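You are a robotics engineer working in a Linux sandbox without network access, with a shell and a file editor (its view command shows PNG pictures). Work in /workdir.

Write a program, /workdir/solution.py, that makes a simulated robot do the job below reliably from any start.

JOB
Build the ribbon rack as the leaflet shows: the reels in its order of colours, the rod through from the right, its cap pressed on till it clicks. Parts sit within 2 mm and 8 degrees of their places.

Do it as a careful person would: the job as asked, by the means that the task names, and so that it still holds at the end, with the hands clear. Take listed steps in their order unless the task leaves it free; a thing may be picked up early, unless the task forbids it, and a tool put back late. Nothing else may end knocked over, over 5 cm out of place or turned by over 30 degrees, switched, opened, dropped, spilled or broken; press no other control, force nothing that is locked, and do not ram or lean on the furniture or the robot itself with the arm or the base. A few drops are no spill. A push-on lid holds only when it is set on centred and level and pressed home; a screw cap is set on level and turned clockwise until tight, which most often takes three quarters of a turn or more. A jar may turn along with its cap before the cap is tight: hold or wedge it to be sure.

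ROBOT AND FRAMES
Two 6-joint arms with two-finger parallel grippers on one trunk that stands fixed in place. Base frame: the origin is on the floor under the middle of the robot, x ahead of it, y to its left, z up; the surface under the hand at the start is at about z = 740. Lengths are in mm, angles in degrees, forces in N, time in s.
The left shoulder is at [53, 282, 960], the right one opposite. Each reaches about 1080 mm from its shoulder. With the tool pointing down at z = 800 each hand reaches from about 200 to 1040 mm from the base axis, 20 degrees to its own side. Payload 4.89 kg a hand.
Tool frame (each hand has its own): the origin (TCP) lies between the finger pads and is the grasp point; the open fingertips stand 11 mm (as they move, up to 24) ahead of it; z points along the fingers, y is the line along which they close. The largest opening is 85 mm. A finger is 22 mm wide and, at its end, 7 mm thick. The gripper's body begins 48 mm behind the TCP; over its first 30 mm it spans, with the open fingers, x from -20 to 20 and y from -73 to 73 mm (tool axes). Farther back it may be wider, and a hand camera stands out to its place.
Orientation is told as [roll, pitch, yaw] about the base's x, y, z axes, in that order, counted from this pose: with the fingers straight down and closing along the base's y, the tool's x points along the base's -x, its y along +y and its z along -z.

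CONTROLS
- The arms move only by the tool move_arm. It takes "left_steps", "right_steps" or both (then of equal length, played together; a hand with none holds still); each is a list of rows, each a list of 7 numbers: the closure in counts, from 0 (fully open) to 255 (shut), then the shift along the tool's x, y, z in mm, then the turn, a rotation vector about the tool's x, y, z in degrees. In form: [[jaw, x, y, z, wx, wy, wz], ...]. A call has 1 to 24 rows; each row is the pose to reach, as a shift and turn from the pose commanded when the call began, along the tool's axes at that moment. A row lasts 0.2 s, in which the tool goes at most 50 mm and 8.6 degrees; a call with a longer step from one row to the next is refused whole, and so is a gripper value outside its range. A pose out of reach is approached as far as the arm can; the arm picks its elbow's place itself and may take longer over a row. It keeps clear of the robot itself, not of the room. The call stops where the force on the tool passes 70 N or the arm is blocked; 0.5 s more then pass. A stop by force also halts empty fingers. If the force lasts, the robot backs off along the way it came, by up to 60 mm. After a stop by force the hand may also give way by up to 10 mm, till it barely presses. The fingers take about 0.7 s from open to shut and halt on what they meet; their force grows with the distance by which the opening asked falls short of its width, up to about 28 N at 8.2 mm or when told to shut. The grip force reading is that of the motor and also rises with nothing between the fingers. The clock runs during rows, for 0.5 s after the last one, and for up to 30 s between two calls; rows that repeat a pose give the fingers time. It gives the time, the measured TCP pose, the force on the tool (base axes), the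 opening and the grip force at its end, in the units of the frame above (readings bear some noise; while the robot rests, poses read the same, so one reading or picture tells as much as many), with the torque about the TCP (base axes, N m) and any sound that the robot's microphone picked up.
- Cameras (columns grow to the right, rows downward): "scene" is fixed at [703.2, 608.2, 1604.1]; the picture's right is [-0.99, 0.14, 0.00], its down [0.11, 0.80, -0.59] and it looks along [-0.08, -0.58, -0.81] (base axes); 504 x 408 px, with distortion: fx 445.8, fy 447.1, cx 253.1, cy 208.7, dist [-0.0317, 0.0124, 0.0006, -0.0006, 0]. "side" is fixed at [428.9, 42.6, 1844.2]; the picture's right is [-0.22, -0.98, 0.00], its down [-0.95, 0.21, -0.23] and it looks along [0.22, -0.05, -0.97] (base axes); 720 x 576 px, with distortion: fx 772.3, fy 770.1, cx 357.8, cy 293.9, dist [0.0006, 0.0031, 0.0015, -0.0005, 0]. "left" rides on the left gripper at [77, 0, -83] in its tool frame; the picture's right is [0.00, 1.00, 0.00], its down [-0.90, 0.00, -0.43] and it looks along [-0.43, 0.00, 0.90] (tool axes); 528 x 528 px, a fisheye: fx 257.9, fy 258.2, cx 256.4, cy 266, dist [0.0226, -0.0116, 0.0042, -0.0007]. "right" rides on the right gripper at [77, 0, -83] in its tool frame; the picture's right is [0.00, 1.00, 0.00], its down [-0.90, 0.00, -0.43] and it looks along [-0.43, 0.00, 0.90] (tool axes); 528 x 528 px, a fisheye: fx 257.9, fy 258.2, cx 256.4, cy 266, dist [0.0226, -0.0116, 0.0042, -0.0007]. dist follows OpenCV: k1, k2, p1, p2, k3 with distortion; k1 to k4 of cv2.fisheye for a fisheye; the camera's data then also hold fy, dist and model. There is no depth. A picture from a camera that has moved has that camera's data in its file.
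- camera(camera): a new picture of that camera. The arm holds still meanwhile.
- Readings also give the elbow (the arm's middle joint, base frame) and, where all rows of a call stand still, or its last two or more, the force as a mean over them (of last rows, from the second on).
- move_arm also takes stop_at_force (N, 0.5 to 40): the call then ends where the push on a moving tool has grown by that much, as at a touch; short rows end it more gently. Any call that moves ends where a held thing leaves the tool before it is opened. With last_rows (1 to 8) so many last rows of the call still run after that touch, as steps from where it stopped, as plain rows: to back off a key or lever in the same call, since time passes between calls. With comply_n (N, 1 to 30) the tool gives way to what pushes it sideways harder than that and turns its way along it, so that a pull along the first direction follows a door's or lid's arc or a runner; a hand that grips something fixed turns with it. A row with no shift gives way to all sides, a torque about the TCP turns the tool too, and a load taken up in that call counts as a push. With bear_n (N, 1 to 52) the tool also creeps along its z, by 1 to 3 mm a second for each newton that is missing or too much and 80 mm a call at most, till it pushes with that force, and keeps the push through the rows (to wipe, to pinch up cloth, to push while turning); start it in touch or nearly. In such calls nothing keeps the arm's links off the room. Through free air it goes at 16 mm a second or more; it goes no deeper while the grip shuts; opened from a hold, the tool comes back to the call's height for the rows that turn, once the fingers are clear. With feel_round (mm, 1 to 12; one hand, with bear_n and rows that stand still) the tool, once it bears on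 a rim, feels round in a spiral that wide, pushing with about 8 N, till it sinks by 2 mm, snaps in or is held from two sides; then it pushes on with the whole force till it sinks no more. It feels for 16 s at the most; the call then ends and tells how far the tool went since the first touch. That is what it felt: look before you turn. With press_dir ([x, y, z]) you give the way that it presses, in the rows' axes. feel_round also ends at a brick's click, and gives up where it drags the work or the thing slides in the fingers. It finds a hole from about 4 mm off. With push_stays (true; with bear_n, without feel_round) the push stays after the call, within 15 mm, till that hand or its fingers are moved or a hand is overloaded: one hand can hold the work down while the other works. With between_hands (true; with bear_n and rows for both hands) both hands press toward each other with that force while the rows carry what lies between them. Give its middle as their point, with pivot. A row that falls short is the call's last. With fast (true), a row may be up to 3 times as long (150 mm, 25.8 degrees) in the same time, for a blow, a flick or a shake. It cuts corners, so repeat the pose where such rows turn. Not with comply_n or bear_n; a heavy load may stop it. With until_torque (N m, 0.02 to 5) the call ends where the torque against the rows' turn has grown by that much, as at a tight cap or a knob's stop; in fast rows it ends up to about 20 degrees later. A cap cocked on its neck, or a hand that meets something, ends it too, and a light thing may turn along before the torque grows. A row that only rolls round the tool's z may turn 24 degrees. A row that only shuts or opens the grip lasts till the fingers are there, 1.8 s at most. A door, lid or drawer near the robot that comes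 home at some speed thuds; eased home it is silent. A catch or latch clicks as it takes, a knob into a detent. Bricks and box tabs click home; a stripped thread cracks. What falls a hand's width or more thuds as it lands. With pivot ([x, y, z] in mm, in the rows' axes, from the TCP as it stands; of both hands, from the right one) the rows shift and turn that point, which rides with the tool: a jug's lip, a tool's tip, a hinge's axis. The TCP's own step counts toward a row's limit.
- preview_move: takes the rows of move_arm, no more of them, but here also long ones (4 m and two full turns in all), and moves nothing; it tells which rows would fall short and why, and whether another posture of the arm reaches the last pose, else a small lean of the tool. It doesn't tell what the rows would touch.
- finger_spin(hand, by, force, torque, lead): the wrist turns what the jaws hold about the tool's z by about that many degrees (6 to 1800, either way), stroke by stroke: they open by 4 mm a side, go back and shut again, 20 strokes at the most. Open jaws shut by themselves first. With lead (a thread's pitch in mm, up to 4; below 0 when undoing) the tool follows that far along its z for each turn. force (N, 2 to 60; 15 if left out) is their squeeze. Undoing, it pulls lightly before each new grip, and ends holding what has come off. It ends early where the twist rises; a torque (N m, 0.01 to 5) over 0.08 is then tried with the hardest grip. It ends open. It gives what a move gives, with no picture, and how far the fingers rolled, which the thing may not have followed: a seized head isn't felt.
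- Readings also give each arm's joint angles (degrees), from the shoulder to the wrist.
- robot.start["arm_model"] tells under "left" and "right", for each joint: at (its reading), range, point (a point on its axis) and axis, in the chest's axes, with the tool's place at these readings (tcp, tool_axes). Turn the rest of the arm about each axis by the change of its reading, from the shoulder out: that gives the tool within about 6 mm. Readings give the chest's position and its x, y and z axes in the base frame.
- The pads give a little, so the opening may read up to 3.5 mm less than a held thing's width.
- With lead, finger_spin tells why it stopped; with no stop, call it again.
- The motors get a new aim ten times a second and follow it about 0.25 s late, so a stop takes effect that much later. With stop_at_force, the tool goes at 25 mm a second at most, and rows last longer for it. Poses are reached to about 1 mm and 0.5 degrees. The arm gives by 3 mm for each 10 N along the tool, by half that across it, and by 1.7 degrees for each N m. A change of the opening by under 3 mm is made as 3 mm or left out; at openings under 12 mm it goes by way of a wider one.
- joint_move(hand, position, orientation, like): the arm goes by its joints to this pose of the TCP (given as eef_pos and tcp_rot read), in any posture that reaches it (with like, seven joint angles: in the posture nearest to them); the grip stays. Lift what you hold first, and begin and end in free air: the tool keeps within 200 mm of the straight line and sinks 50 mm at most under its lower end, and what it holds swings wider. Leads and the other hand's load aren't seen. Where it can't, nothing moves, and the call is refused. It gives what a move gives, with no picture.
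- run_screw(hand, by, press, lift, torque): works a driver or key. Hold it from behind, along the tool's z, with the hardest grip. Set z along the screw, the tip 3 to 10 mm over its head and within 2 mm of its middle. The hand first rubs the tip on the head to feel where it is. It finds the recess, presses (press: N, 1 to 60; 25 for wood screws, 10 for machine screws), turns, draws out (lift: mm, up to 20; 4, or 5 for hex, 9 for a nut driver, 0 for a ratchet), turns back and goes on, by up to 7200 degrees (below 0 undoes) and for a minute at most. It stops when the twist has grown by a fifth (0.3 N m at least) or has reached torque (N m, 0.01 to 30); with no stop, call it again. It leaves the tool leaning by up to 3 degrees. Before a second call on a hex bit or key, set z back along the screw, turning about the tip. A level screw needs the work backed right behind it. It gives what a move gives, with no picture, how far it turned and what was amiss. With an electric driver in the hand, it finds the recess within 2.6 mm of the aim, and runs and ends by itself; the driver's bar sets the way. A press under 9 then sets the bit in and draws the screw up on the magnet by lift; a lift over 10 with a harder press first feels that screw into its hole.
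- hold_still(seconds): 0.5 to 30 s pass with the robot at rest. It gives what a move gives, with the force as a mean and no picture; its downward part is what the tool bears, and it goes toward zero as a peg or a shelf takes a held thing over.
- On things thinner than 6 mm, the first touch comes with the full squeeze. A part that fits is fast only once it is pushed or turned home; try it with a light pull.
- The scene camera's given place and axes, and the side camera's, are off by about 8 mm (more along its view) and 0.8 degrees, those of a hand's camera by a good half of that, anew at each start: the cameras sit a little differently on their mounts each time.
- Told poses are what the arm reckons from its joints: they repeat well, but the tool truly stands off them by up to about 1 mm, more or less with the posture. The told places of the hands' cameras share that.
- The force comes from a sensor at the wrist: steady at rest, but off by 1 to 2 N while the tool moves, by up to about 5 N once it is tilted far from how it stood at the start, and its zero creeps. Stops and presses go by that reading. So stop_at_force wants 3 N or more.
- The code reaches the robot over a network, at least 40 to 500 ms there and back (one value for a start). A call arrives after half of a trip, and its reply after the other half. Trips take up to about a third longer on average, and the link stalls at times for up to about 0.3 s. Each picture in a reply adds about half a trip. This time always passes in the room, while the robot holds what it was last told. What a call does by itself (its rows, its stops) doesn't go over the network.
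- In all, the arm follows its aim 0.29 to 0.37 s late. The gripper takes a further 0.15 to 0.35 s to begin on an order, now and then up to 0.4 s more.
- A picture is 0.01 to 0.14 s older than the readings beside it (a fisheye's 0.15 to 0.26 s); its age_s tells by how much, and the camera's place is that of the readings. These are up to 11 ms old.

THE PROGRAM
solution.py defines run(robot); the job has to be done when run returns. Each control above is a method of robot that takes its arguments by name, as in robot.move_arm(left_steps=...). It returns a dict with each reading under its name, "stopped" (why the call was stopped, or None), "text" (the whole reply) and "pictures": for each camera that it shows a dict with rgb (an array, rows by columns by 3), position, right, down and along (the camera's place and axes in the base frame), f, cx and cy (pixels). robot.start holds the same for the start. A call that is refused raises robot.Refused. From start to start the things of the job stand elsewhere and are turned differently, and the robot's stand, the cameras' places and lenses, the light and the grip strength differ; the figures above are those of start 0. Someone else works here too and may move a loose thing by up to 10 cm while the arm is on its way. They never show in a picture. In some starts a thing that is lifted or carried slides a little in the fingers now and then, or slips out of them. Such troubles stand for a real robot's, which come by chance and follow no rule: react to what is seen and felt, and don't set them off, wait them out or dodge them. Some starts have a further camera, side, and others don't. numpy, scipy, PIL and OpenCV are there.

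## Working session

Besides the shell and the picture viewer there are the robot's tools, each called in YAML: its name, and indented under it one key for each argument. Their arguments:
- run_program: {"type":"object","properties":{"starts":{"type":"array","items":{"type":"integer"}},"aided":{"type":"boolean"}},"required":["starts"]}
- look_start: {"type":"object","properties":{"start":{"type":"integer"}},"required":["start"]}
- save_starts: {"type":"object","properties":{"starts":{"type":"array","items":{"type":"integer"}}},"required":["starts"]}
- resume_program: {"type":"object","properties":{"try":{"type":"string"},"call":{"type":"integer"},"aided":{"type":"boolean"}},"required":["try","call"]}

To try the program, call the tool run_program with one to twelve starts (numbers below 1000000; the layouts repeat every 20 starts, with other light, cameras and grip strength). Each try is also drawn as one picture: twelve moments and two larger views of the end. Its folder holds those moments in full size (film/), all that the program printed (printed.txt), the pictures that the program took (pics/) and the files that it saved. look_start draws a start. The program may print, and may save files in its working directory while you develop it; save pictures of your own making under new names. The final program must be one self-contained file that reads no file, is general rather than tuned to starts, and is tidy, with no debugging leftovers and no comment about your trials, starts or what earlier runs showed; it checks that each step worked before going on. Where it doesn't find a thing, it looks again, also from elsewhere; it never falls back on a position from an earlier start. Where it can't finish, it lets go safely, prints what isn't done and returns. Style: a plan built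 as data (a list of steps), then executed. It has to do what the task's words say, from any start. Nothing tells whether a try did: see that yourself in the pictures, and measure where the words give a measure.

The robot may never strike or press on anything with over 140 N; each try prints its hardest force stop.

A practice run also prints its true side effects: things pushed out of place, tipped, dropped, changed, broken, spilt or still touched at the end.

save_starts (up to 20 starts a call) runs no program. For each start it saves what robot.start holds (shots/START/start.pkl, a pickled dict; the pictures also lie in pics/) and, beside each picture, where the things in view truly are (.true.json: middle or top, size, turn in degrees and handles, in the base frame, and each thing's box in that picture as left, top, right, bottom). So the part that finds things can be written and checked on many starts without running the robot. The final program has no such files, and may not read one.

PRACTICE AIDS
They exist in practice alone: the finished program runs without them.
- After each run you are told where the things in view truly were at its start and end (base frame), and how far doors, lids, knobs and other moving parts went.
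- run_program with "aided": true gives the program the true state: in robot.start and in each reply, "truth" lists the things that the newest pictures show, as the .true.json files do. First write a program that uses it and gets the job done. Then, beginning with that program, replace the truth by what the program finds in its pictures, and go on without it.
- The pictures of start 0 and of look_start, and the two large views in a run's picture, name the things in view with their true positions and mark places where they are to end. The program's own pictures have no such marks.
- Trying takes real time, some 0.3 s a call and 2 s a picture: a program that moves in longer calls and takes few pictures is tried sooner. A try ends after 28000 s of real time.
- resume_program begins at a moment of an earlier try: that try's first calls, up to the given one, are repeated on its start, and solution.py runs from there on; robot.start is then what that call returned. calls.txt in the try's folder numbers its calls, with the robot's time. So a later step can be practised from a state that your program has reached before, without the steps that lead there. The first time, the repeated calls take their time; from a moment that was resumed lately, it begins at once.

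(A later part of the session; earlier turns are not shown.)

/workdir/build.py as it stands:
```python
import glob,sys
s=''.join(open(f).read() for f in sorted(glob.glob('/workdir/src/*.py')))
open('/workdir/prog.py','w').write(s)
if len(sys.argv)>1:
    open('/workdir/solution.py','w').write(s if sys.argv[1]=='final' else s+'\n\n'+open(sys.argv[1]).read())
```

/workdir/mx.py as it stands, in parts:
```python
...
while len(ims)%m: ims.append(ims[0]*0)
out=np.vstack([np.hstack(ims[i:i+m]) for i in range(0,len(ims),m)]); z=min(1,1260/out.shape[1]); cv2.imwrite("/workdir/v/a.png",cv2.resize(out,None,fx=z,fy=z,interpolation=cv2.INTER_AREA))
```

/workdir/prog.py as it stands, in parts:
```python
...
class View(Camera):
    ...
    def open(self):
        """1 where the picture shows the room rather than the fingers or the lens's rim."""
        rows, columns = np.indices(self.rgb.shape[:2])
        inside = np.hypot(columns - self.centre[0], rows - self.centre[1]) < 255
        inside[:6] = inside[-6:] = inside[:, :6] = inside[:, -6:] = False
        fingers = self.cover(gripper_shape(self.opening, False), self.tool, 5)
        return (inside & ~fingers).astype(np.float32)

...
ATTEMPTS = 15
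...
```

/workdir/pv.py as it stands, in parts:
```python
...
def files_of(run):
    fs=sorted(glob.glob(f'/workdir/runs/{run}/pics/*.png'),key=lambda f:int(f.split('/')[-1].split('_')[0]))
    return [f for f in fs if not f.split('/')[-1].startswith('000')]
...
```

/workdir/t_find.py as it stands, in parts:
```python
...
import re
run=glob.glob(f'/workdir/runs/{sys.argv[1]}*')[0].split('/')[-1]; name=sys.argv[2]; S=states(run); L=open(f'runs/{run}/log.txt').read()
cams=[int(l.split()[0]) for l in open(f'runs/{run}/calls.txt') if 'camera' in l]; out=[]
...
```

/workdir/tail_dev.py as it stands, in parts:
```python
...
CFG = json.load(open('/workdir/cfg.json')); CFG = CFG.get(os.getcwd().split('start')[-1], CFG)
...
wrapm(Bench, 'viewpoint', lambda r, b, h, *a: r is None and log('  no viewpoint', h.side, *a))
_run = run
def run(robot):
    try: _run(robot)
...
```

run_program:
  starts: [210,211,212,213,214,215,216,217,218,219]

```text
start 210: the program ran to its end; ended at 999 s after 418 calls; force stops 0; side effects: none; picture: runs/048_start210/film.png
truly, at the start (base frame, mm): rack base middle [713.0, 1.0, 758.0], turned -97.0 degrees; end cheek middle [789.0, 335.0, 784.0], turned -79.0 degrees; divider middle [692.0, 363.0, 778.0], turned -79.0 degrees; divider middle [701.0, 318.0, 778.0], turned -79.0 degrees; divider middle [718.0, 228.0, 778.0], turned -79.0 degrees; divider middle [780.0, 380.0, 778.0], turned -79.0 degrees; divider middle [798.0, 290.0, 778.0], turned -79.0 degrees; divider middle [806.0, 245.0, 778.0], turned -79.0 degrees; end cheek middle [709.0, 273.0, 784.0], turned -79.0 degrees; ribbon reel middle [711.0, -308.0, 751.0], turned 92.0 degrees; ribbon reel middle [881.0, -320.0, 751.0], turned 151.0 degrees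; ribbon reel middle [552.0, -424.0, 751.0], turned -176.0 degrees; ribbon reel middle [791.0, -229.0, 751.0], turned -165.0 degrees; ribbon reel middle [661.0, -388.0, 751.0], turned 161.0 degrees; ribbon reel middle [772.0, -386.0, 751.0], turned -94.0 degrees; ribbon reel middle [699.0, -218.0, 751.0], turned 82.0 degrees
truly, at the end (base frame, mm): rack base middle [713.0, 1.0, 758.0], turned -97.0 degrees; end cheek middle [711.0, -113.0, 787.0], turned -97.0 degrees; divider middle [720.0, -48.0, 781.0], turned -97.0 degrees; divider middle [724.0, -17.0, 781.0], turned -97.0 degrees; divider middle [735.0, 77.0, 781.0], turned -97.0 degrees; divider middle [716.0, -80.0, 781.0], turned -97.0 degrees; divider middle [727.0, 15.0, 781.0], turned -97.0 degrees; divider middle [731.0, 46.0, 781.0], turned -97.0 degrees; end cheek middle [739.0, 110.0, 787.0], turned -97.0 degrees; ribbon reel middle [737.0, 93.0, 790.0], turned -7.0 degrees; ribbon reel middle [733.0, 62.0, 789.0], turned -7.0 degrees; ribbon reel middle [729.0, 30.0, 789.0], turned 173.0 degrees; ribbon reel middle [725.0, -1.0, 790.0], turned -7.0 degrees; ribbon reel middle [722.0, -31.0, 790.0], turned 173.0 degrees; ribbon reel middle [718.0, -64.0, 789.0], turned -7.0 degrees; ribbon reel middle [714.0, -95.0, 790.0], turned -7.0 degrees
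the rack is built

start 211: the program ran to its end; ended at 2504 s after 813 calls; force stops 0; side effects: none; picture: runs/048_start211/film.png
truly, at the start (base frame, mm): rack base middle [458.0, -52.0, 758.0], turned -18.0 degrees; end cheek middle [632.0, 296.0, 784.0], turned -88.0 degrees; divider middle [540.0, 338.0, 778.0], turned -88.0 degrees; divider middle [542.0, 292.0, 778.0], turned -88.0 degrees; divider middle [546.0, 200.0, 778.0], turned -88.0 degrees; divider middle [630.0, 342.0, 778.0], turned -88.0 degrees; divider middle [634.0, 250.0, 778.0], turned -88.0 degrees; divider middle [636.0, 204.0, 778.0], turned -88.0 degrees; end cheek middle [544.0, 246.0, 784.0], turned -88.0 degrees; ribbon reel middle [542.0, -246.0, 751.0], turned 111.0 degrees; ribbon reel middle [751.0, -304.0, 751.0], turned -21.0 degrees; ribbon reel middle [415.0, -355.0, 751.0], turned 78.0 degrees; ribbon reel middle [646.0, -293.0, 751.0], turned 163.0 degrees; ribbon reel middle [573.0, -536.0, 751.0], turned 46.0 degrees; ribbon reel middle [842.0, -362.0, 751.0], turned 125.0 degrees; ribbon reel middle [530.0, -404.0, 751.0], turned 74.0 degrees
truly, at the end (base frame, mm): rack base middle [637.0, -46.0, 758.0], turned -78.0 degrees; end cheek middle [671.0, -158.0, 794.0], turned -78.0 degrees; divider middle [660.0, -93.0, 792.0], turned -78.0 degrees; divider middle [655.0, -61.0, 792.0], turned -78.0 degrees; divider middle [641.0, 30.0, 796.0], turned -76.0 degrees; divider middle [666.0, -123.0, 790.0], turned -78.0 degrees; divider middle [649.0, -30.0, 793.0], turned -78.0 degrees; divider middle [646.0, 0.0, 795.0], turned -77.0 degrees; end cheek middle [635.0, 65.0, 805.0], turned -79.0 degrees; ribbon reel middle [639.0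, 46.0, 804.0], turned -155.0 degrees; ribbon reel middle [644.0, 14.0, 803.0], turned 173.0 degrees; ribbon reel middle [649.0, -16.0, 802.0], turned -150.0 degrees; ribbon reel middle [653.0, -48.0, 800.0], turned -149.0 degrees; ribbon reel middle [658.0, -80.0, 800.0], turned -158.0 degrees; ribbon reel middle [663.0, -110.0, 798.0], turned -167.0 degrees; ribbon reel middle [668.0, -141.0, 797.0], turned -167.0 degrees
cap: the cap is not where it was
cap: the cap has not stayed on the rod
cap: the cap has not stayed on the rod
cap: the cap does not show in the fingers
cap: the base is not where it was
cap: the base is nowhere to be seen
cap: the base is nowhere to be seen
cap: the base is nowhere to be seen
cap: the base is nowhere to be seen
cap: the base is nowhere to be seen
cap: the base is nowhere to be seen
cap: the base is nowhere to be seen
cap: the base is nowhere to be seen
cap: the base is nowhere to be seen
cap: the base is nowhere to be seen
not done: cap, ruler, centring rod and reels, the last check

start 212: the program ran to its end; ended at 1051 s after 432 calls; force stops 0; side effects: none; picture: runs/048_start212/film.png
truly, at the start (base frame, mm): rack base middle [769.0, -13.0, 758.0], turned 79.0 degrees; end cheek middle [836.0, 351.0, 784.0], turned -71.0 degrees; divider middle [736.0, 365.0, 778.0], turned -71.0 degrees; divider middle [751.0, 321.0, 778.0], turned -71.0 degrees; divider middle [781.0, 234.0, 778.0], turned -71.0 degrees; divider middle [821.0, 394.0, 778.0], turned -71.0 degrees; divider middle [851.0, 307.0, 778.0], turned -71.0 degrees; divider middle [867.0, 264.0, 778.0], turned -71.0 degrees; end cheek middle [766.0, 278.0, 784.0], turned -71.0 degrees; ribbon reel middle [716.0, -308.0, 751.0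], turned -105.0 degrees; ribbon reel middle [893.0, -175.0, 751.0], turned 177.0 degrees; ribbon reel middle [675.0, -429.0, 751.0], turned 26.0 degrees; ribbon reel middle [806.0, -201.0, 751.0], turned 71.0 degrees; ribbon reel middle [767.0, -389.0, 751.0], turned -174.0 degrees; ribbon reel middle [911.0, -315.0, 751.0], turned 75.0 degrees; ribbon reel middle [535.0, -220.0, 751.0], turned 139.0 degrees
truly, at the end (base frame, mm): rack base middle [744.0, 0.0, 758.0], turned -102.0 degrees; end cheek middle [734.0, -113.0, 787.0], turned -102.0 degrees; divider middle [747.0, -50.0, 781.0], turned -102.0 degrees; divider middle [754.0, -19.0, 781.0], turned -102.0 degrees; divider middle [774.0, 74.0, 781.0], turned -102.0 degrees; divider middle [741.0, -81.0, 781.0], turned -102.0 degrees; divider middle [761.0, 12.0, 781.0], turned -102.0 degrees; divider middle [767.0, 43.0, 781.0], turned -102.0 degrees; end cheek middle [781.0, 107.0, 787.0], turned -102.0 degrees; ribbon reel middle [777.0, 91.0, 789.0], turned 168.0 degrees; ribbon reel middle [770.0, 60.0, 790.0], turned -12.0 degrees; ribbon reel middle [764.0, 29.0, 790.0], turned -12.0 degrees; ribbon reel middle [757.0, -3.0, 789.0], turned -12.0 degrees; ribbon reel middle [751.0, -33.0, 789.0], turned 168.0 degrees; ribbon reel middle [744.0, -66.0, 790.0], turned 168.0 degrees; ribbon reel middle [737.0, -97.0, 790.0], turned 168.0 degrees
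the rack is built

start 213: the program ran to its end; ended at 1186 s after 474 calls; force stops 0; side effects: none; picture: runs/048_start213/film.png
truly, at the start (base frame, mm): rack base middle [597.0, 65.0, 758.0], turned -33.0 degrees; end cheek middle [744.0, 334.0, 784.0], turned -113.0 degrees; divider middle [679.0, 412.0, 778.0], turned -113.0 degrees; divider middle [661.0, 369.0, 778.0], turned -113.0 degrees; divider middle [625.0, 285.0, 778.0], turned -113.0 degrees; divider middle [762.0, 377.0, 778.0], turned -113.0 degrees; divider middle [726.0, 292.0, 778.0], turned -113.0 degrees; divider middle [708.0, 250.0, 778.0], turned -113.0 degrees; end cheek middle [643.0, 327.0, 784.0], turned -113.0 degrees; ribbon reel middle [672.0, -304.0, 751.0], turned 104.0 degrees; ribbon reel middle [760.0, -179.0, 751.0], turned 101.0 degrees; ribbon reel middle [551.0, -473.0, 751.0], turned 68.0 degrees; ribbon reel middle [588.0, -104.0, 751.0], turned 62.0 degrees; ribbon reel middle [646.0, -416.0, 751.0], turned 130.0 degrees; ribbon reel middle [683.0, -195.0, 751.0], turned 90.0 degrees; ribbon reel middle [577.0, -297.0, 751.0], turned -100.0 degrees
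truly, at the end (base frame, mm): rack base middle [684.0, 0.0, 758.0], turned -78.0 degrees; end cheek middle [721.0, -108.0, 787.0], turned -78.0 degrees; divider middle [714.0, -75.0, 781.0], turned -78.0 degrees; divider middle [700.0, -13.0, 781.0], turned -78.0 degrees; divider middle [687.0, 49.0, 781.0], turned -78.0 degrees; divider middle [707.0, -44.0, 781.0], turned -78.0 degrees; divider middle [694.0, 18.0, 781.0], turned -78.0 degrees; divider middle [680.0, 80.0, 781.0], turned -78.0 degrees; end cheek middle [673.0, 113.0, 787.0], turned -78.0 degrees; ribbon reel middle [677.0, 97.0, 789.0], turned 12.0 degrees; ribbon reel middle [684.0, 65.0, 790.0], turned 12.0 degrees; ribbon reel middle [690.0, 34.0, 790.0], turned -168.0 degrees; ribbon reel middle [697.0, 3.0, 790.0], turned 12.0 degrees; ribbon reel middle [704.0, -28.0, 790.0], turned -168.0 degrees; ribbon reel middle [711.0, -60.0, 789.0], turned -168.0 degrees; ribbon reel middle [717.0, -90.0, 789.0], turned 12.0 degrees
orange reel: the orange reel is not where it was
ruler: the ruler is not where it was
the rack is built

start 214: the program ran to its end; ended at 1053 s after 440 calls; force stops 0; side effects: none; picture: runs/048_start214/film.png
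truly, at the start (base frame, mm): rack base middle [614.0, -79.0, 758.0], turned 179.0 degrees; end cheek middle [662.0, 245.0, 784.0], turned -63.0 degrees; divider middle [561.0, 245.0, 778.0], turned -63.0 degrees; divider middle [581.0, 204.0, 778.0], turned -63.0 degrees; divider middle [622.0, 122.0, 778.0], turned -63.0 degrees; divider middle [641.0, 286.0, 778.0], turned -63.0 degrees; divider middle [682.0, 204.0, 778.0], turned -63.0 degrees; divider middle [703.0, 162.0, 778.0], turned -63.0 degrees; end cheek middle [602.0, 163.0, 784.0], turned -63.0 degrees; ribbon reel middle [712.0, -441.0, 751.0], turned 158.0 degrees; ribbon reel middle [818.0, -279.0, 751.0], turned -157.0 degrees; ribbon reel middle [593.0, -592.0, 751.0], turned 78.0 degrees; ribbon reel middle [650.0, -216.0, 751.0], turned 145.0 degrees; ribbon reel middle [824.0, -580.0, 751.0], turned 143.0 degrees; ribbon reel middle [852.0, -370.0, 751.0], turned -63.0 degrees; ribbon reel middle [476.0, -316.0, 751.0], turned -9.0 degrees
truly, at the end (base frame, mm): rack base middle [685.0, -45.0, 758.0], turned -90.0 degrees; end cheek middle [699.0, -158.0, 787.0], turned -90.0 degrees; divider middle [698.0, -93.0, 781.0], turned -90.0 degrees; divider middle [698.0, -61.0, 781.0], turned -90.0 degrees; divider middle [698.0, 34.0, 781.0], turned -90.0 degrees; divider middle [699.0, -125.0, 781.0], turned -90.0 degrees; divider middle [698.0, -30.0, 781.0], turned -90.0 degrees; divider middle [698.0, 2.0, 781.0], turned -90.0 degrees; end cheek middle [698.0, 68.0, 787.0], turned -90.0 degrees; ribbon reel middle [698.0, 50.0, 790.0], turned -180.0 degrees; ribbon reel middle [698.0, 18.0, 789.0], turned -180.0 degrees; ribbon reel middle [698.0, -14.0, 790.0], turned 0.0 degrees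; ribbon reel middle [698.0, -45.0, 789.0], turned 0.0 degrees; ribbon reel middle [699.0, -76.0, 789.0], turned -180.0 degrees; ribbon reel middle [699.0, -108.0, 790.0], turned 0.0 degrees; ribbon reel middle [699.0, -140.0, 790.0], turned 0.0 degrees
ruler: the ruler is not where it was
the rack is built

start 215: the program ran to its end; ended at 1047 s after 406 calls; force stops 0; side effects: none; picture: runs/048_start215/film.png
truly, at the start (base frame, mm): rack base middle [619.0, -107.0, 758.0], turned -107.0 degrees; end cheek middle [795.0, 246.0, 784.0], turned -91.0 degrees; divider middle [706.0, 293.0, 778.0], turned -91.0 degrees; divider middle [705.0, 247.0, 778.0], turned -91.0 degrees; divider middle [704.0, 155.0, 778.0], turned -91.0 degrees; divider middle [796.0, 292.0, 778.0], turned -91.0 degrees; divider middle [795.0, 200.0, 778.0], turned -91.0 degrees; divider middle [794.0, 154.0, 778.0], turned -91.0 degrees; end cheek middle [705.0, 201.0, 784.0], turned -91.0 degrees; ribbon reel middle [662.0, -402.0, 751.0], turned 4.0 degrees; ribbon reel middle [818.0, -305.0, 751.0], turned 89.0 degrees; ribbon reel middle [564.0, -536.0, 751.0], turned 36.0 degrees; ribbon reel middle [833.0, -210.0, 751.0], turned -158.0 degrees; ribbon reel middle [830.0, -553.0, 751.0], turned 173.0 degrees; ribbon reel middle [782.0, -433.0, 751.0], turned -124.0 degrees; ribbon reel middle [529.0, -385.0, 751.0], turned -52.0 degrees
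truly, at the end (base frame, mm): rack base middle [619.0, -107.0, 758.0], turned -107.0 degrees; end cheek middle [599.0, -219.0, 787.0], turned -107.0 degrees; divider middle [609.0, -187.0, 781.0], turned -107.0 degrees; divider middle [627.0, -126.0, 781.0], turned -107.0 degrees; divider middle [645.0, -65.0, 781.0], turned -107.0 degrees; divider middle [618.0, -156.0, 781.0], turned -107.0 degrees; divider middle [636.0, -96.0, 781.0], turned -107.0 degrees; divider middle [654.0, -35.0, 781.0], turned -107.0 degrees; end cheek middle [664.0, -3.0, 787.0], turned -107.0 degrees; ribbon reel middle [659.0, -20.0, 790.0], turned -17.0 degrees; ribbon reel middle [650.0, -51.0, 790.0], turned -17.0 degrees; ribbon reel middle [641.0, -81.0, 790.0], turned -17.0 degrees; ribbon reel middle [632.0, -110.0, 790.0], turned -17.0 degrees; ribbon reel middle [622.0, -141.0, 789.0], turned 163.0 degrees; ribbon reel middle [613.0, -171.0, 789.0], turned -17.0 degrees; ribbon reel middle [604.0, -201.0, 789.0], turned -17.0 degrees
the rack is built

start 216: the program ran to its end; ended at 1137 s after 422 calls; force stops 0; side effects: none; picture: runs/048_start216/film.png
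truly, at the start (base frame, mm): rack base middle [716.0, 22.0, 758.0], turned -91.0 degrees; end cheek middle [628.0, 320.0, 784.0], turned -65.0 degrees; divider middle [527.0, 324.0, 778.0], turned -65.0 degrees; divider middle [546.0, 282.0, 778.0], turned -65.0 degrees; divider middle [585.0, 199.0, 778.0], turned -65.0 degrees; divider middle [609.0, 362.0, 778.0], turned -65.0 degrees; divider middle [647.0, 278.0, 778.0], turned -65.0 degrees; divider middle [667.0, 237.0, 778.0], turned -65.0 degrees; end cheek middle [566.0, 240.0, 784.0], turned -65.0 degrees; ribbon reel middle [800.0, -356.0, 751.0], turned 28.0 degrees; ribbon reel middle [792.0, -205.0, 751.0], turned -11.0 degrees; ribbon reel middle [563.0, -418.0, 751.0], turned -164.0 degrees; ribbon reel middle [678.0, -254.0, 751.0], turned 82.0 degrees; ribbon reel middle [758.0, -468.0, 751.0], turned 107.0 degrees; ribbon reel middle [961.0, -281.0, 751.0], turned -89.0 degrees; ribbon reel middle [551.0, -160.0, 751.0], turned -174.0 degrees
truly, at the end (base frame, mm): rack base middle [716.0, 22.0, 758.0], turned -91.0 degrees; end cheek middle [727.0, -91.0, 787.0], turned -91.0 degrees; divider middle [728.0, -26.0, 781.0], turned -91.0 degrees; divider middle [728.0, 6.0, 781.0], turned -91.0 degrees; divider middle [730.0, 101.0, 781.0], turned -91.0 degrees; divider middle [727.0, -57.0, 781.0], turned -91.0 degrees; divider middle [729.0, 38.0, 781.0], turned -91.0 degrees; divider middle [729.0, 70.0, 781.0], turned -91.0 degrees; end cheek middle [730.0, 135.0, 787.0], turned -90.0 degrees; ribbon reel middle [730.0, 117.0, 789.0], turned -1.0 degrees; ribbon reel middle [730.0, 87.0, 789.0], turned 179.0 degrees; ribbon reel middle [729.0, 53.0, 790.0], turned 179.0 degrees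; ribbon reel middle [729.0, 21.0, 789.0], turned -1.0 degrees; ribbon reel middle [728.0, -10.0, 790.0], turned -1.0 degrees; ribbon reel middle [728.0, -41.0, 789.0], turned -1.0 degrees; ribbon reel middle [727.0, -72.0, 789.0], turned 179.0 degrees
the rack is built

start 217: the program ran to its end; ended at 1135 s after 440 calls; force stops 0; side effects: none; picture: runs/048_start217/film.png
truly, at the start (base frame, mm): rack base middle [690.0, -139.0, 758.0], turned -89.0 degrees; end cheek middle [816.0, 130.0, 784.0], turned -91.0 degrees; divider middle [727.0, 177.0, 778.0], turned -91.0 degrees; divider middle [726.0, 131.0, 778.0], turned -91.0 degrees; divider middle [725.0, 39.0, 778.0], turned -91.0 degrees; divider middle [817.0, 176.0, 778.0], turned -91.0 degrees; divider middle [816.0, 84.0, 778.0], turned -91.0 degrees; divider middle [815.0, 38.0, 778.0], turned -91.0 degrees; end cheek middle [726.0, 85.0, 784.0], turned -91.0 degrees; ribbon reel middle [708.0, -456.0, 751.0], turned 110.0 degrees; ribbon reel middle [795.0, -317.0, 751.0], turned 98.0 degrees; ribbon reel middle [620.0, -576.0, 751.0], turned 107.0 degrees; ribbon reel middle [635.0, -346.0, 751.0], turned -1.0 degrees; ribbon reel middle [725.0, -569.0, 751.0], turned 58.0 degrees; ribbon reel middle [832.0, -460.0, 751.0], turned 51.0 degrees; ribbon reel middle [592.0, -456.0, 751.0], turned -3.0 degrees
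truly, at the end (base frame, mm): rack base middle [691.0, -139.0, 758.0], turned -89.0 degrees; end cheek middle [706.0, -252.0, 787.0], turned -89.0 degrees; divider middle [705.0, -218.0, 781.0], turned -89.0 degrees; divider middle [704.0, -155.0, 781.0], turned -89.0 degrees; divider middle [703.0, -92.0, 781.0], turned -89.0 degrees; divider middle [705.0, -187.0, 781.0], turned -89.0 degrees; divider middle [703.0, -123.0, 781.0], turned -89.0 degrees; divider middle [702.0, -60.0, 781.0], turned -89.0 degrees; end cheek middle [701.0, -26.0, 787.0], turned -89.0 degrees; ribbon reel middle [702.0, -45.0, 790.0], turned 1.0 degrees; ribbon reel middle [702.0, -75.0, 790.0], turned 1.0 degrees; ribbon reel middle [703.0, -107.0, 790.0], turned 1.0 degrees; ribbon reel middle [704.0, -139.0, 789.0], turned 1.0 degrees; ribbon reel middle [704.0, -171.0, 790.0], turned 1.0 degrees; ribbon reel middle [705.0, -203.0, 789.0], turned -179.0 degrees; ribbon reel middle [705.0, -233.0, 789.0], turned 1.0 degrees
the rack is built

start 218: the program ran to its end; ended at 957 s after 399 calls; force stops 0; side effects: none; picture: runs/048_start218/film.png
truly, at the start (base frame, mm): rack base middle [655.0, -22.0, 758.0], turned -81.0 degrees; end cheek middle [744.0, 278.0, 784.0], turned -91.0 degrees; divider middle [654.0, 326.0, 778.0], turned -91.0 degrees; divider middle [654.0, 280.0, 778.0], turned -91.0 degrees; divider middle [652.0, 188.0, 778.0], turned -91.0 degrees; divider middle [744.0, 324.0, 778.0], turned -91.0 degrees; divider middle [743.0, 232.0, 778.0], turned -91.0 degrees; divider middle [742.0, 186.0, 778.0], turned -91.0 degrees; end cheek middle [653.0, 234.0, 784.0], turned -91.0 degrees; ribbon reel middle [609.0,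 -368.0, 751.0], turned 85.0 degrees; ribbon reel middle [776.0, -220.0, 751.0], turned 94.0 degrees; ribbon reel middle [486.0, -462.0, 751.0], turned -89.0 degrees; ribbon reel middle [592.0, -209.0, 751.0], turned -144.0 degrees; ribbon reel middle [713.0, -448.0, 751.0], turned -103.0 degrees; ribbon reel middle [850.0, -366.0, 751.0], turned 75.0 degrees; ribbon reel middle [434.0, -305.0, 751.0], turned 45.0 degrees
truly, at the end (base frame, mm): rack base middle [655.0, -22.0, 758.0], turned -81.0 degrees; end cheek middle [685.0, -131.0, 787.0], turned -81.0 degrees; divider middle [680.0, -98.0, 781.0], turned -81.0 degrees; divider middle [670.0, -35.0, 781.0], turned -81.0 degrees; divider middle [661.0, 27.0, 781.0], turned -81.0 degrees; divider middle [675.0, -67.0, 781.0], turned -81.0 degrees; divider middle [666.0, -4.0, 781.0], turned -81.0 degrees; divider middle [656.0, 59.0, 781.0], turned -82.0 degrees; end cheek middle [651.0, 92.0, 787.0], turned -81.0 degrees; ribbon reel middle [653.0, 74.0, 790.0], turned -171.0 degrees; ribbon reel middle [658.0, 43.0, 790.0], turned 9.0 degrees; ribbon reel middle [663.0, 11.0, 790.0], turned 9.0 degrees; ribbon reel middle [668.0, -20.0, 790.0], turned -171.0 degrees; ribbon reel middle [673.0, -51.0, 789.0], turned -171.0 degrees; ribbon reel middle [677.0, -82.0, 790.0], turned -171.0 degrees; ribbon reel middle [682.0, -113.0, 789.0], turned 9.0 degrees
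the rack is built

start 219: the program ran to its end; ended at 1088 s after 418 calls; force stops 0; side effects: none; picture: runs/048_start219/film.png
truly, at the start (base frame, mm): rack base middle [688.0, -56.0, 758.0], turned -89.0 degrees; end cheek middle [752.0, 237.0, 784.0], turned -119.0 degrees; divider middle [696.0, 321.0, 778.0], turned -119.0 degrees; divider middle [673.0, 281.0, 778.0], turned -119.0 degrees; divider middle [628.0, 201.0, 778.0], turned -119.0 degrees; divider middle [774.0, 278.0, 778.0], turned -119.0 degrees; divider middle [729.0, 197.0, 778.0], turned -119.0 degrees; divider middle [707.0, 157.0, 778.0], turned -119.0 degrees; end cheek middle [651.0, 241.0, 784.0], turned -119.0 degrees; ribbon reel middle [774.0, -435.0, 751.0], turned 119.0 degrees; ribbon reel middle [815.0, -311.0, 751.0], turned -113.0 degrees; ribbon reel middle [569.0, -553.0, 751.0], turned -129.0 degrees; ribbon reel middle [694.0, -279.0, 751.0], turned 150.0 degrees; ribbon reel middle [756.0, -610.0, 751.0], turned -135.0 degrees; ribbon reel middle [855.0, -428.0, 751.0], turned -90.0 degrees; ribbon reel middle [522.0, -380.0, 751.0], turned -80.0 degrees
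truly, at the end (base frame, mm): rack base middle [688.0, -56.0, 758.0], turned -89.0 degrees; end cheek middle [698.0, 57.0, 787.0], turned -89.0 degrees; divider middle [703.0, -134.0, 781.0], turned -89.0 degrees; divider middle [702.0, -103.0, 781.0], turned -89.0 degrees; divider middle [701.0, -39.0, 781.0], turned -89.0 degrees; divider middle [701.0, -71.0, 781.0], turned -89.0 degrees; divider middle [700.0, -8.0, 781.0], turned -89.0 degrees; divider middle [699.0, 24.0, 781.0], turned -89.0 degrees; end cheek middle [703.0, -168.0, 787.0], turned -89.0 degrees; ribbon reel middle [699.0, 40.0, 790.0], turned 1.0 degrees; ribbon reel middle [699.0, 8.0, 790.0], turned -179.0 degrees; ribbon reel middle [700.0, -24.0, 790.0], turned 1.0 degrees; ribbon reel middle [701.0, -55.0, 789.0], turned -179.0 degrees; ribbon reel middle [701.0, -87.0, 790.0], turned -179.0 degrees; ribbon reel middle [702.0, -119.0, 790.0], turned 1.0 degrees; ribbon reel middle [703.0, -150.0, 789.0], turned 1.0 degrees
pink reel: the pink reel has left the right hand
the rack is built
```

```bash
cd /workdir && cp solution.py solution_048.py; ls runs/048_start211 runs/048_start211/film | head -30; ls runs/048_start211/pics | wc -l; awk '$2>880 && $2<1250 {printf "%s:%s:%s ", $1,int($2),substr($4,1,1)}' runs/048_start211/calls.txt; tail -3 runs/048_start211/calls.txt
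```

```text
runs/048_start211:
calls.txt
film
film.png
pics
printed.txt
solution.py

runs/048_start211/film:
00_0s.png
01_65s.png
02_142s.png
03_239s.png
04_378s.png
05_602s.png
06_826s.png
07_1133s.png
08_1422s.png
09_1767s.png
10_2078s.png
11_2504s.png
600
351:881:m 352:887:m 353:890:m 354:897:m 355:900:m 356:900:c 357:902:m 358:902:c 359:904:m 360:904:c 361:907:m 362:909:m 363:911:m 364:911:c 365:913:m 366:916:m 367:918:m 368:918:c 369:920:m 370:923:m 371:925:m 372:925:c 373:927:m 374:927:c 375:930:m 376:933:m 377:935:m 378:937:m 379:937:c 380:944:m 381:944:c 382:947:m 383:947:c 384:950:m 385:952:m 386:958:m 387:960:m 388:960:c 389:967:m 390:967:c 391:980:m 392:982:m 393:987:m 394:990:m 395:995:m 396:995:c 397:998:m 398:998:c 399:1001:m 400:1003:m 401:1009:m 402:1012:m 403:1012:c 404:1019:m 405:1019:c 406:1034:m 407:1034:c 408:1038:m 409:1038:c 410:1040:m 411:1042:m 412:1044:m 413:1050:m 414:1052:m 415:1053:c 416:1056:m 417:1056:c 418:1060:m 419:1061:m 420:1061:c 421:1063:m 422:1066:m 423:1071:m 424:1074:m 425:1074:c 426:1077:m 427:1078:m 428:1080:m 429:1081:c 430:1086:m 431:1086:c 432:1090:m 433:1090:c 434:1092:m 435:1094:m 436:1100:m 437:1103:m 438:1103:c 439:1106:m 440:1107:c 441:1110:m 442:1111:m 443:1112:c 444:1115:m 445:1115:c 446:1118:m 447:1120:m 448:1122:m 449:1124:m 450:1125:c 451:1128:m 452:1128:c 453:1130:m 454:1132:m 455:1138:m 456:1141:m 457:1141:c 458:1144:m 459:1145:m 460:1148:m 461:1148:c 462:1153:m 463:1158:m 464:1158:c 465:1167:m 466:1167:c 467:1179:m 468:1182:m 469:1183:c 470:1198:m 471:1198:c 472:1201:m 473:1202:c 474:1206:m 475:1206:c 476:1210:m 477:1210:c 478:1214:m 479:1218:m 480:1218:c 481:1222:m 482:1222:c 483:1226:m 484:1226:c 485:1230:m 486:1230:c 487:1244:m 488:1249:m 489:1249:c 811 2496.3 s move_arm
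812 2502.1 s move_arm
813 2503.5 s move_arm
```

View /workdir/runs/048_start211/film.png

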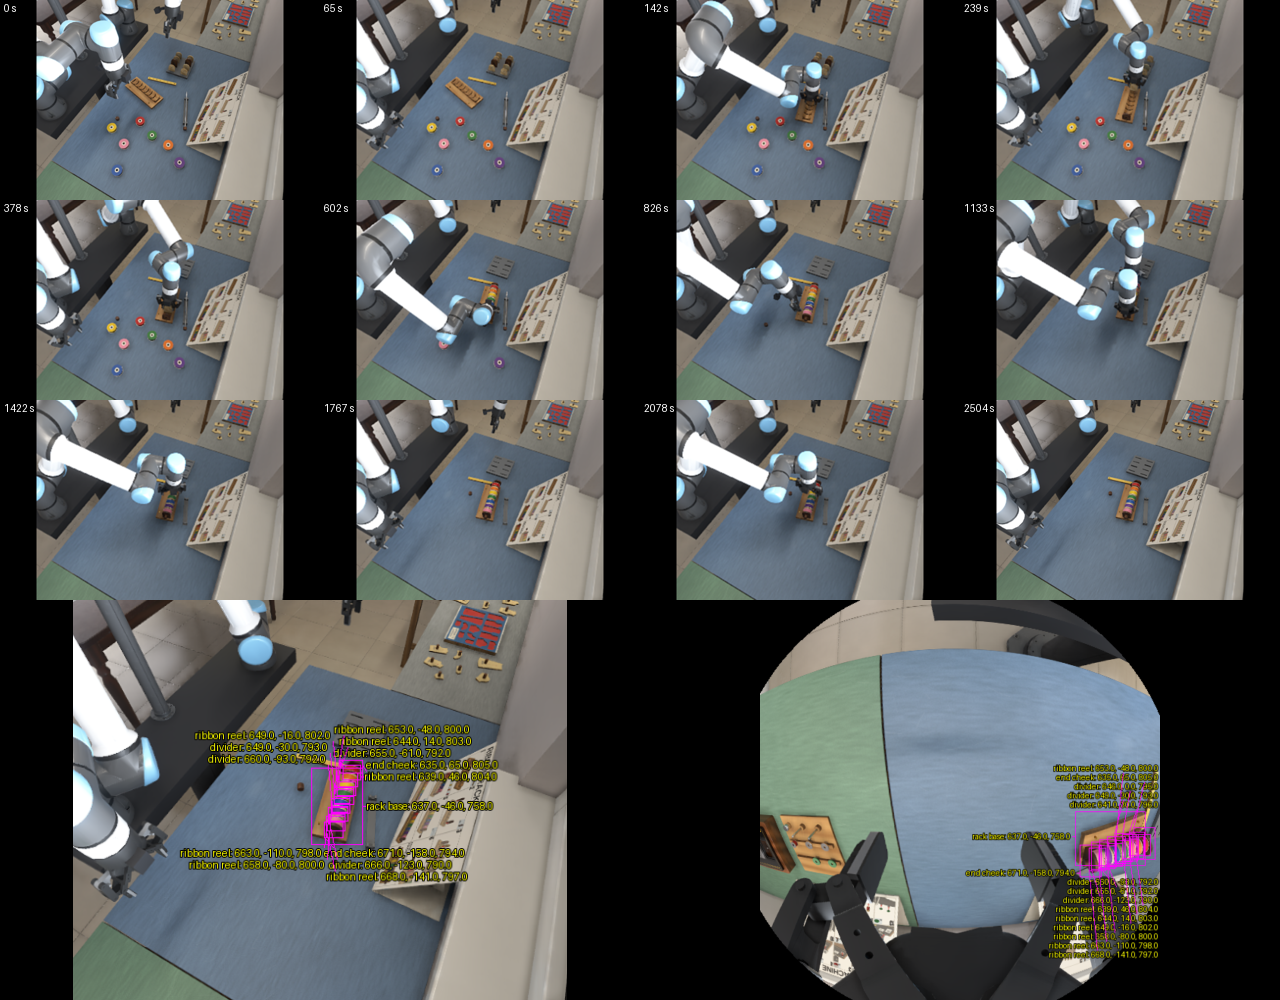

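```bash
cd /workdir && cat > raw.py <<'EOF'
# usage: raw.py RUN call ... [-hN] : crops of a run's own pictures (no states needed) -> v/a.png
import sys,glob,cv2,numpy as np
run=glob.glob(f'/workdir/runs/{sys.argv[1]}*')[0]; h=([int(a[2:]) for a in sys.argv if a.startswith('-h')] or [150])[0]
cams=[int(l.split()[0]) for l in open(run+'/calls.txt') if 'camera' in l]
files=sorted(glob.glob(run+'/pics/*.png'),key=lambda f:int(f.split('/')[-1].split('_')[0]))
ims=[]
for a in [a for a in sys.argv[2:] if a[0]!='-']:
    f=files[cams.index(int(a))-len(cams)]; im=cv2.imread(f); c=min(290,528-h)
    im=cv2.resize(im[c-h:c+h,264-h:264+h],(315,315),interpolation=cv2.INTER_AREA if h>157 else cv2.INTER_CUBIC); cv2.putText(im,a+f.split('_')[-1][0],(5,20),0,.6,(0,255,255),2); ims.append(im)
while len(ims)%4: ims.append(ims[0]*0)
cv2.imwrite('/workdir/v/a.png',np.vstack([np.hstack(ims[i:i+4]) for i in range(0,len(ims),4)]))
EOF
awk '$1>325 && $1<356 && $4=="camera" {printf "%s:%s ", $1,int($2)}' runs/048_start211/calls.txt; python3 raw.py 048_start211 356 358 360 364 368 372 374 379 381 383 388 390 -h130
```

```text
326:801 333:826 335:829 339:848 345:862 348:875 350:879 
```

View /workdir/v/a.png

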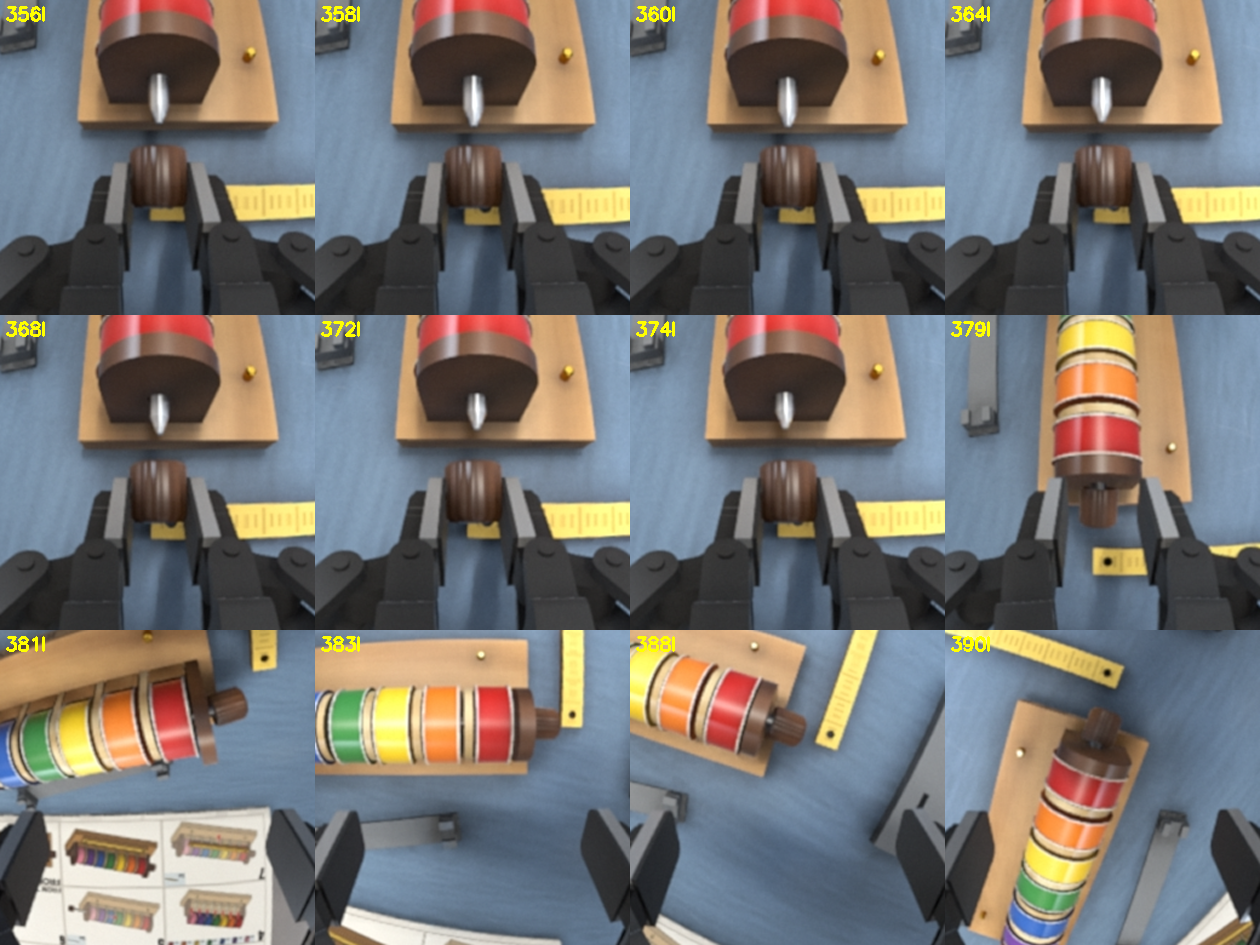

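```bash
cd /workdir; echo '{"until":"cap"}' > cfg.json && python3 - <<'EOF'
s=open('tail_dev.py').read()
s=s.replace("_run = run\n","ATTEMPTS = CFG.get('attempts', ATTEMPTS)\n_run = run\n")
open('tail_dev.py','w').write(s)
EOF
echo '{"until":"cap","attempts":3}' > cfg.json; python3 build.py tail_dev.py
```

```text
(no output)
```

run_program:
  starts: [211]

```text
start 211: the program ran to its end; ended at 960 s after 382 calls; force stops 0; side effects: none; picture: runs/049_start211/film.png
truly, at the start (base frame, mm): rack base middle [458.0, -52.0, 758.0], turned -18.0 degrees; end cheek middle [632.0, 296.0, 784.0], turned -88.0 degrees; divider middle [540.0, 338.0, 778.0], turned -88.0 degrees; divider middle [542.0, 292.0, 778.0], turned -88.0 degrees; divider middle [546.0, 200.0, 778.0], turned -88.0 degrees; divider middle [630.0, 342.0, 778.0], turned -88.0 degrees; divider middle [634.0, 250.0, 778.0], turned -88.0 degrees; divider middle [636.0, 204.0, 778.0], turned -88.0 degrees; end cheek middle [544.0, 246.0, 784.0], turned -88.0 degrees; ribbon reel middle [542.0, -246.0, 751.0], turned 111.0 degrees; ribbon reel middle [751.0, -304.0, 751.0], turned -21.0 degrees; ribbon reel middle [415.0, -355.0, 751.0], turned 78.0 degrees; ribbon reel middle [646.0, -293.0, 751.0], turned 163.0 degrees; ribbon reel middle [573.0, -536.0, 751.0], turned 46.0 degrees; ribbon reel middle [842.0, -362.0, 751.0], turned 125.0 degrees; ribbon reel middle [530.0, -404.0, 751.0], turned 74.0 degrees
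truly, at the end (base frame, mm): rack base middle [641.0, -60.0, 758.0], turned -78.0 degrees; end cheek middle [676.0, -167.0, 787.0], turned -78.0 degrees; divider middle [663.0, -103.0, 781.0], turned -78.0 degrees; divider middle [657.0, -72.0, 781.0], turned -78.0 degrees; divider middle [637.0, 21.0, 781.0], turned -78.0 degrees; divider middle [670.0, -135.0, 781.0], turned -78.0 degrees; divider middle [650.0, -41.0, 781.0], turned -78.0 degrees; divider middle [644.0, -10.0, 781.0], turned -78.0 degrees; end cheek middle [630.0, 53.0, 787.0], turned -78.0 degrees; ribbon reel middle [634.0, 35.0, 790.0], turned -168.0 degrees; ribbon reel middle [640.0, 5.0, 789.0], turned 12.0 degrees; ribbon reel middle [647.0, -27.0, 790.0], turned -168.0 degrees; ribbon reel middle [654.0, -58.0, 790.0], turned -168.0 degrees; ribbon reel middle [660.0, -87.0, 790.0], turned -168.0 degrees; ribbon reel middle [666.0, -118.0, 790.0], turned -168.0 degrees; ribbon reel middle [673.0, -149.0, 790.0], turned -168.0 degrees
purple reel: the purple reel has left the right hand
cap: the cap is not where it was
the rack is built
```

```bash
cd /workdir && export OMP_NUM_THREADS=1 OPENBLAS_NUM_THREADS=1 && awk '/STEP cap/{f=1} f' runs/049_start211/log.txt | grep -v " !  \[\]" | cut -c1-175 | head -40; python3 raw.py 048_start211 333 335 339 345 348 350 356 398 -h110
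```

```text
[332 821s] STEP cap cpu 120
[332 821s]   grip cap w22+18 left c7.3 t49/41 s0
[335 838s]   sight cap m-0.50 q0.00 n0 moved[-0.4 -0.1 -0. ] 0.0deg cpu0.1 
[335 838s] PRINT cap: the cap is not where it was
[340 850s]   in_rack cap 1 q0.00 n0 [-0.  0.  0.]
[340 850s]   search cap 1 views rests 1.68[ 477. -327.  740.] -0.42[ 396. -279.  779.] -0.44[ 409. -276.  751.]
[340 850s]   find cap True 
[340 850s] STEP cap cpu 125
[340 850s]   grip cap w22+18 left c7.4 t49/41 s0
[343 864s]   sight cap m2.02 q0.90 n44 moved[-1.4  0.3 -0.1] 0.0deg cpu0.1 
[345 868s]   sight cap m1.78 q0.74 n25 moved[ 0.9 -0.  -0.1] 0.0deg cpu0.1 
[346 870s]   fingers left 0 -> 21.1
[351 889s]   held cap m1.31 q0.65 n13 moved[-0.2  0.4 -0. ] 0.1deg cpu0.1  w 21.1
[351 889s]   sight base m1.40 q0.76 n498 moved[ 0.5 -0.1 -0.3] 0.1deg cpu0.4 
[354 897s]   fingers left 28 -> 28.6
[360 909s]   sight base m1.38 q0.73 n1470 moved[-0.2 -0.  -0.5] 0.3deg cpu0.8 
[360 909s]   in_rack cap 2 q0.96 n55 [-2.9 -0.5 -0.3]
[362 918s]   ! stopped in row 8 (left hand): the force on the tool changed by as much as w [] ('left', array([620.8,  93.7, 802.4]), array([-0.8,  0.8,  0.6]))
[371 930s]   !  ['heard: snap'] ('left', array([621.3,  92.3, 802.9]), array([-3.1, 10.7,  2.3])) ('right', array([ 682.1, -199.9,  802.4]), array([  2.4, -11.8,  -0.9]))
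[379 951s]   sight base m1.36 q0.70 n1418 moved[-0.1 -0.   0.2] 0.2deg cpu0.8 
[379 951s]   in_rack cap 2 q0.83 n45 [-0.1 -0.7 -0.1]
[382 960s] PRINT the rack is built
[382 960s] END cpu 132 rss 273
```

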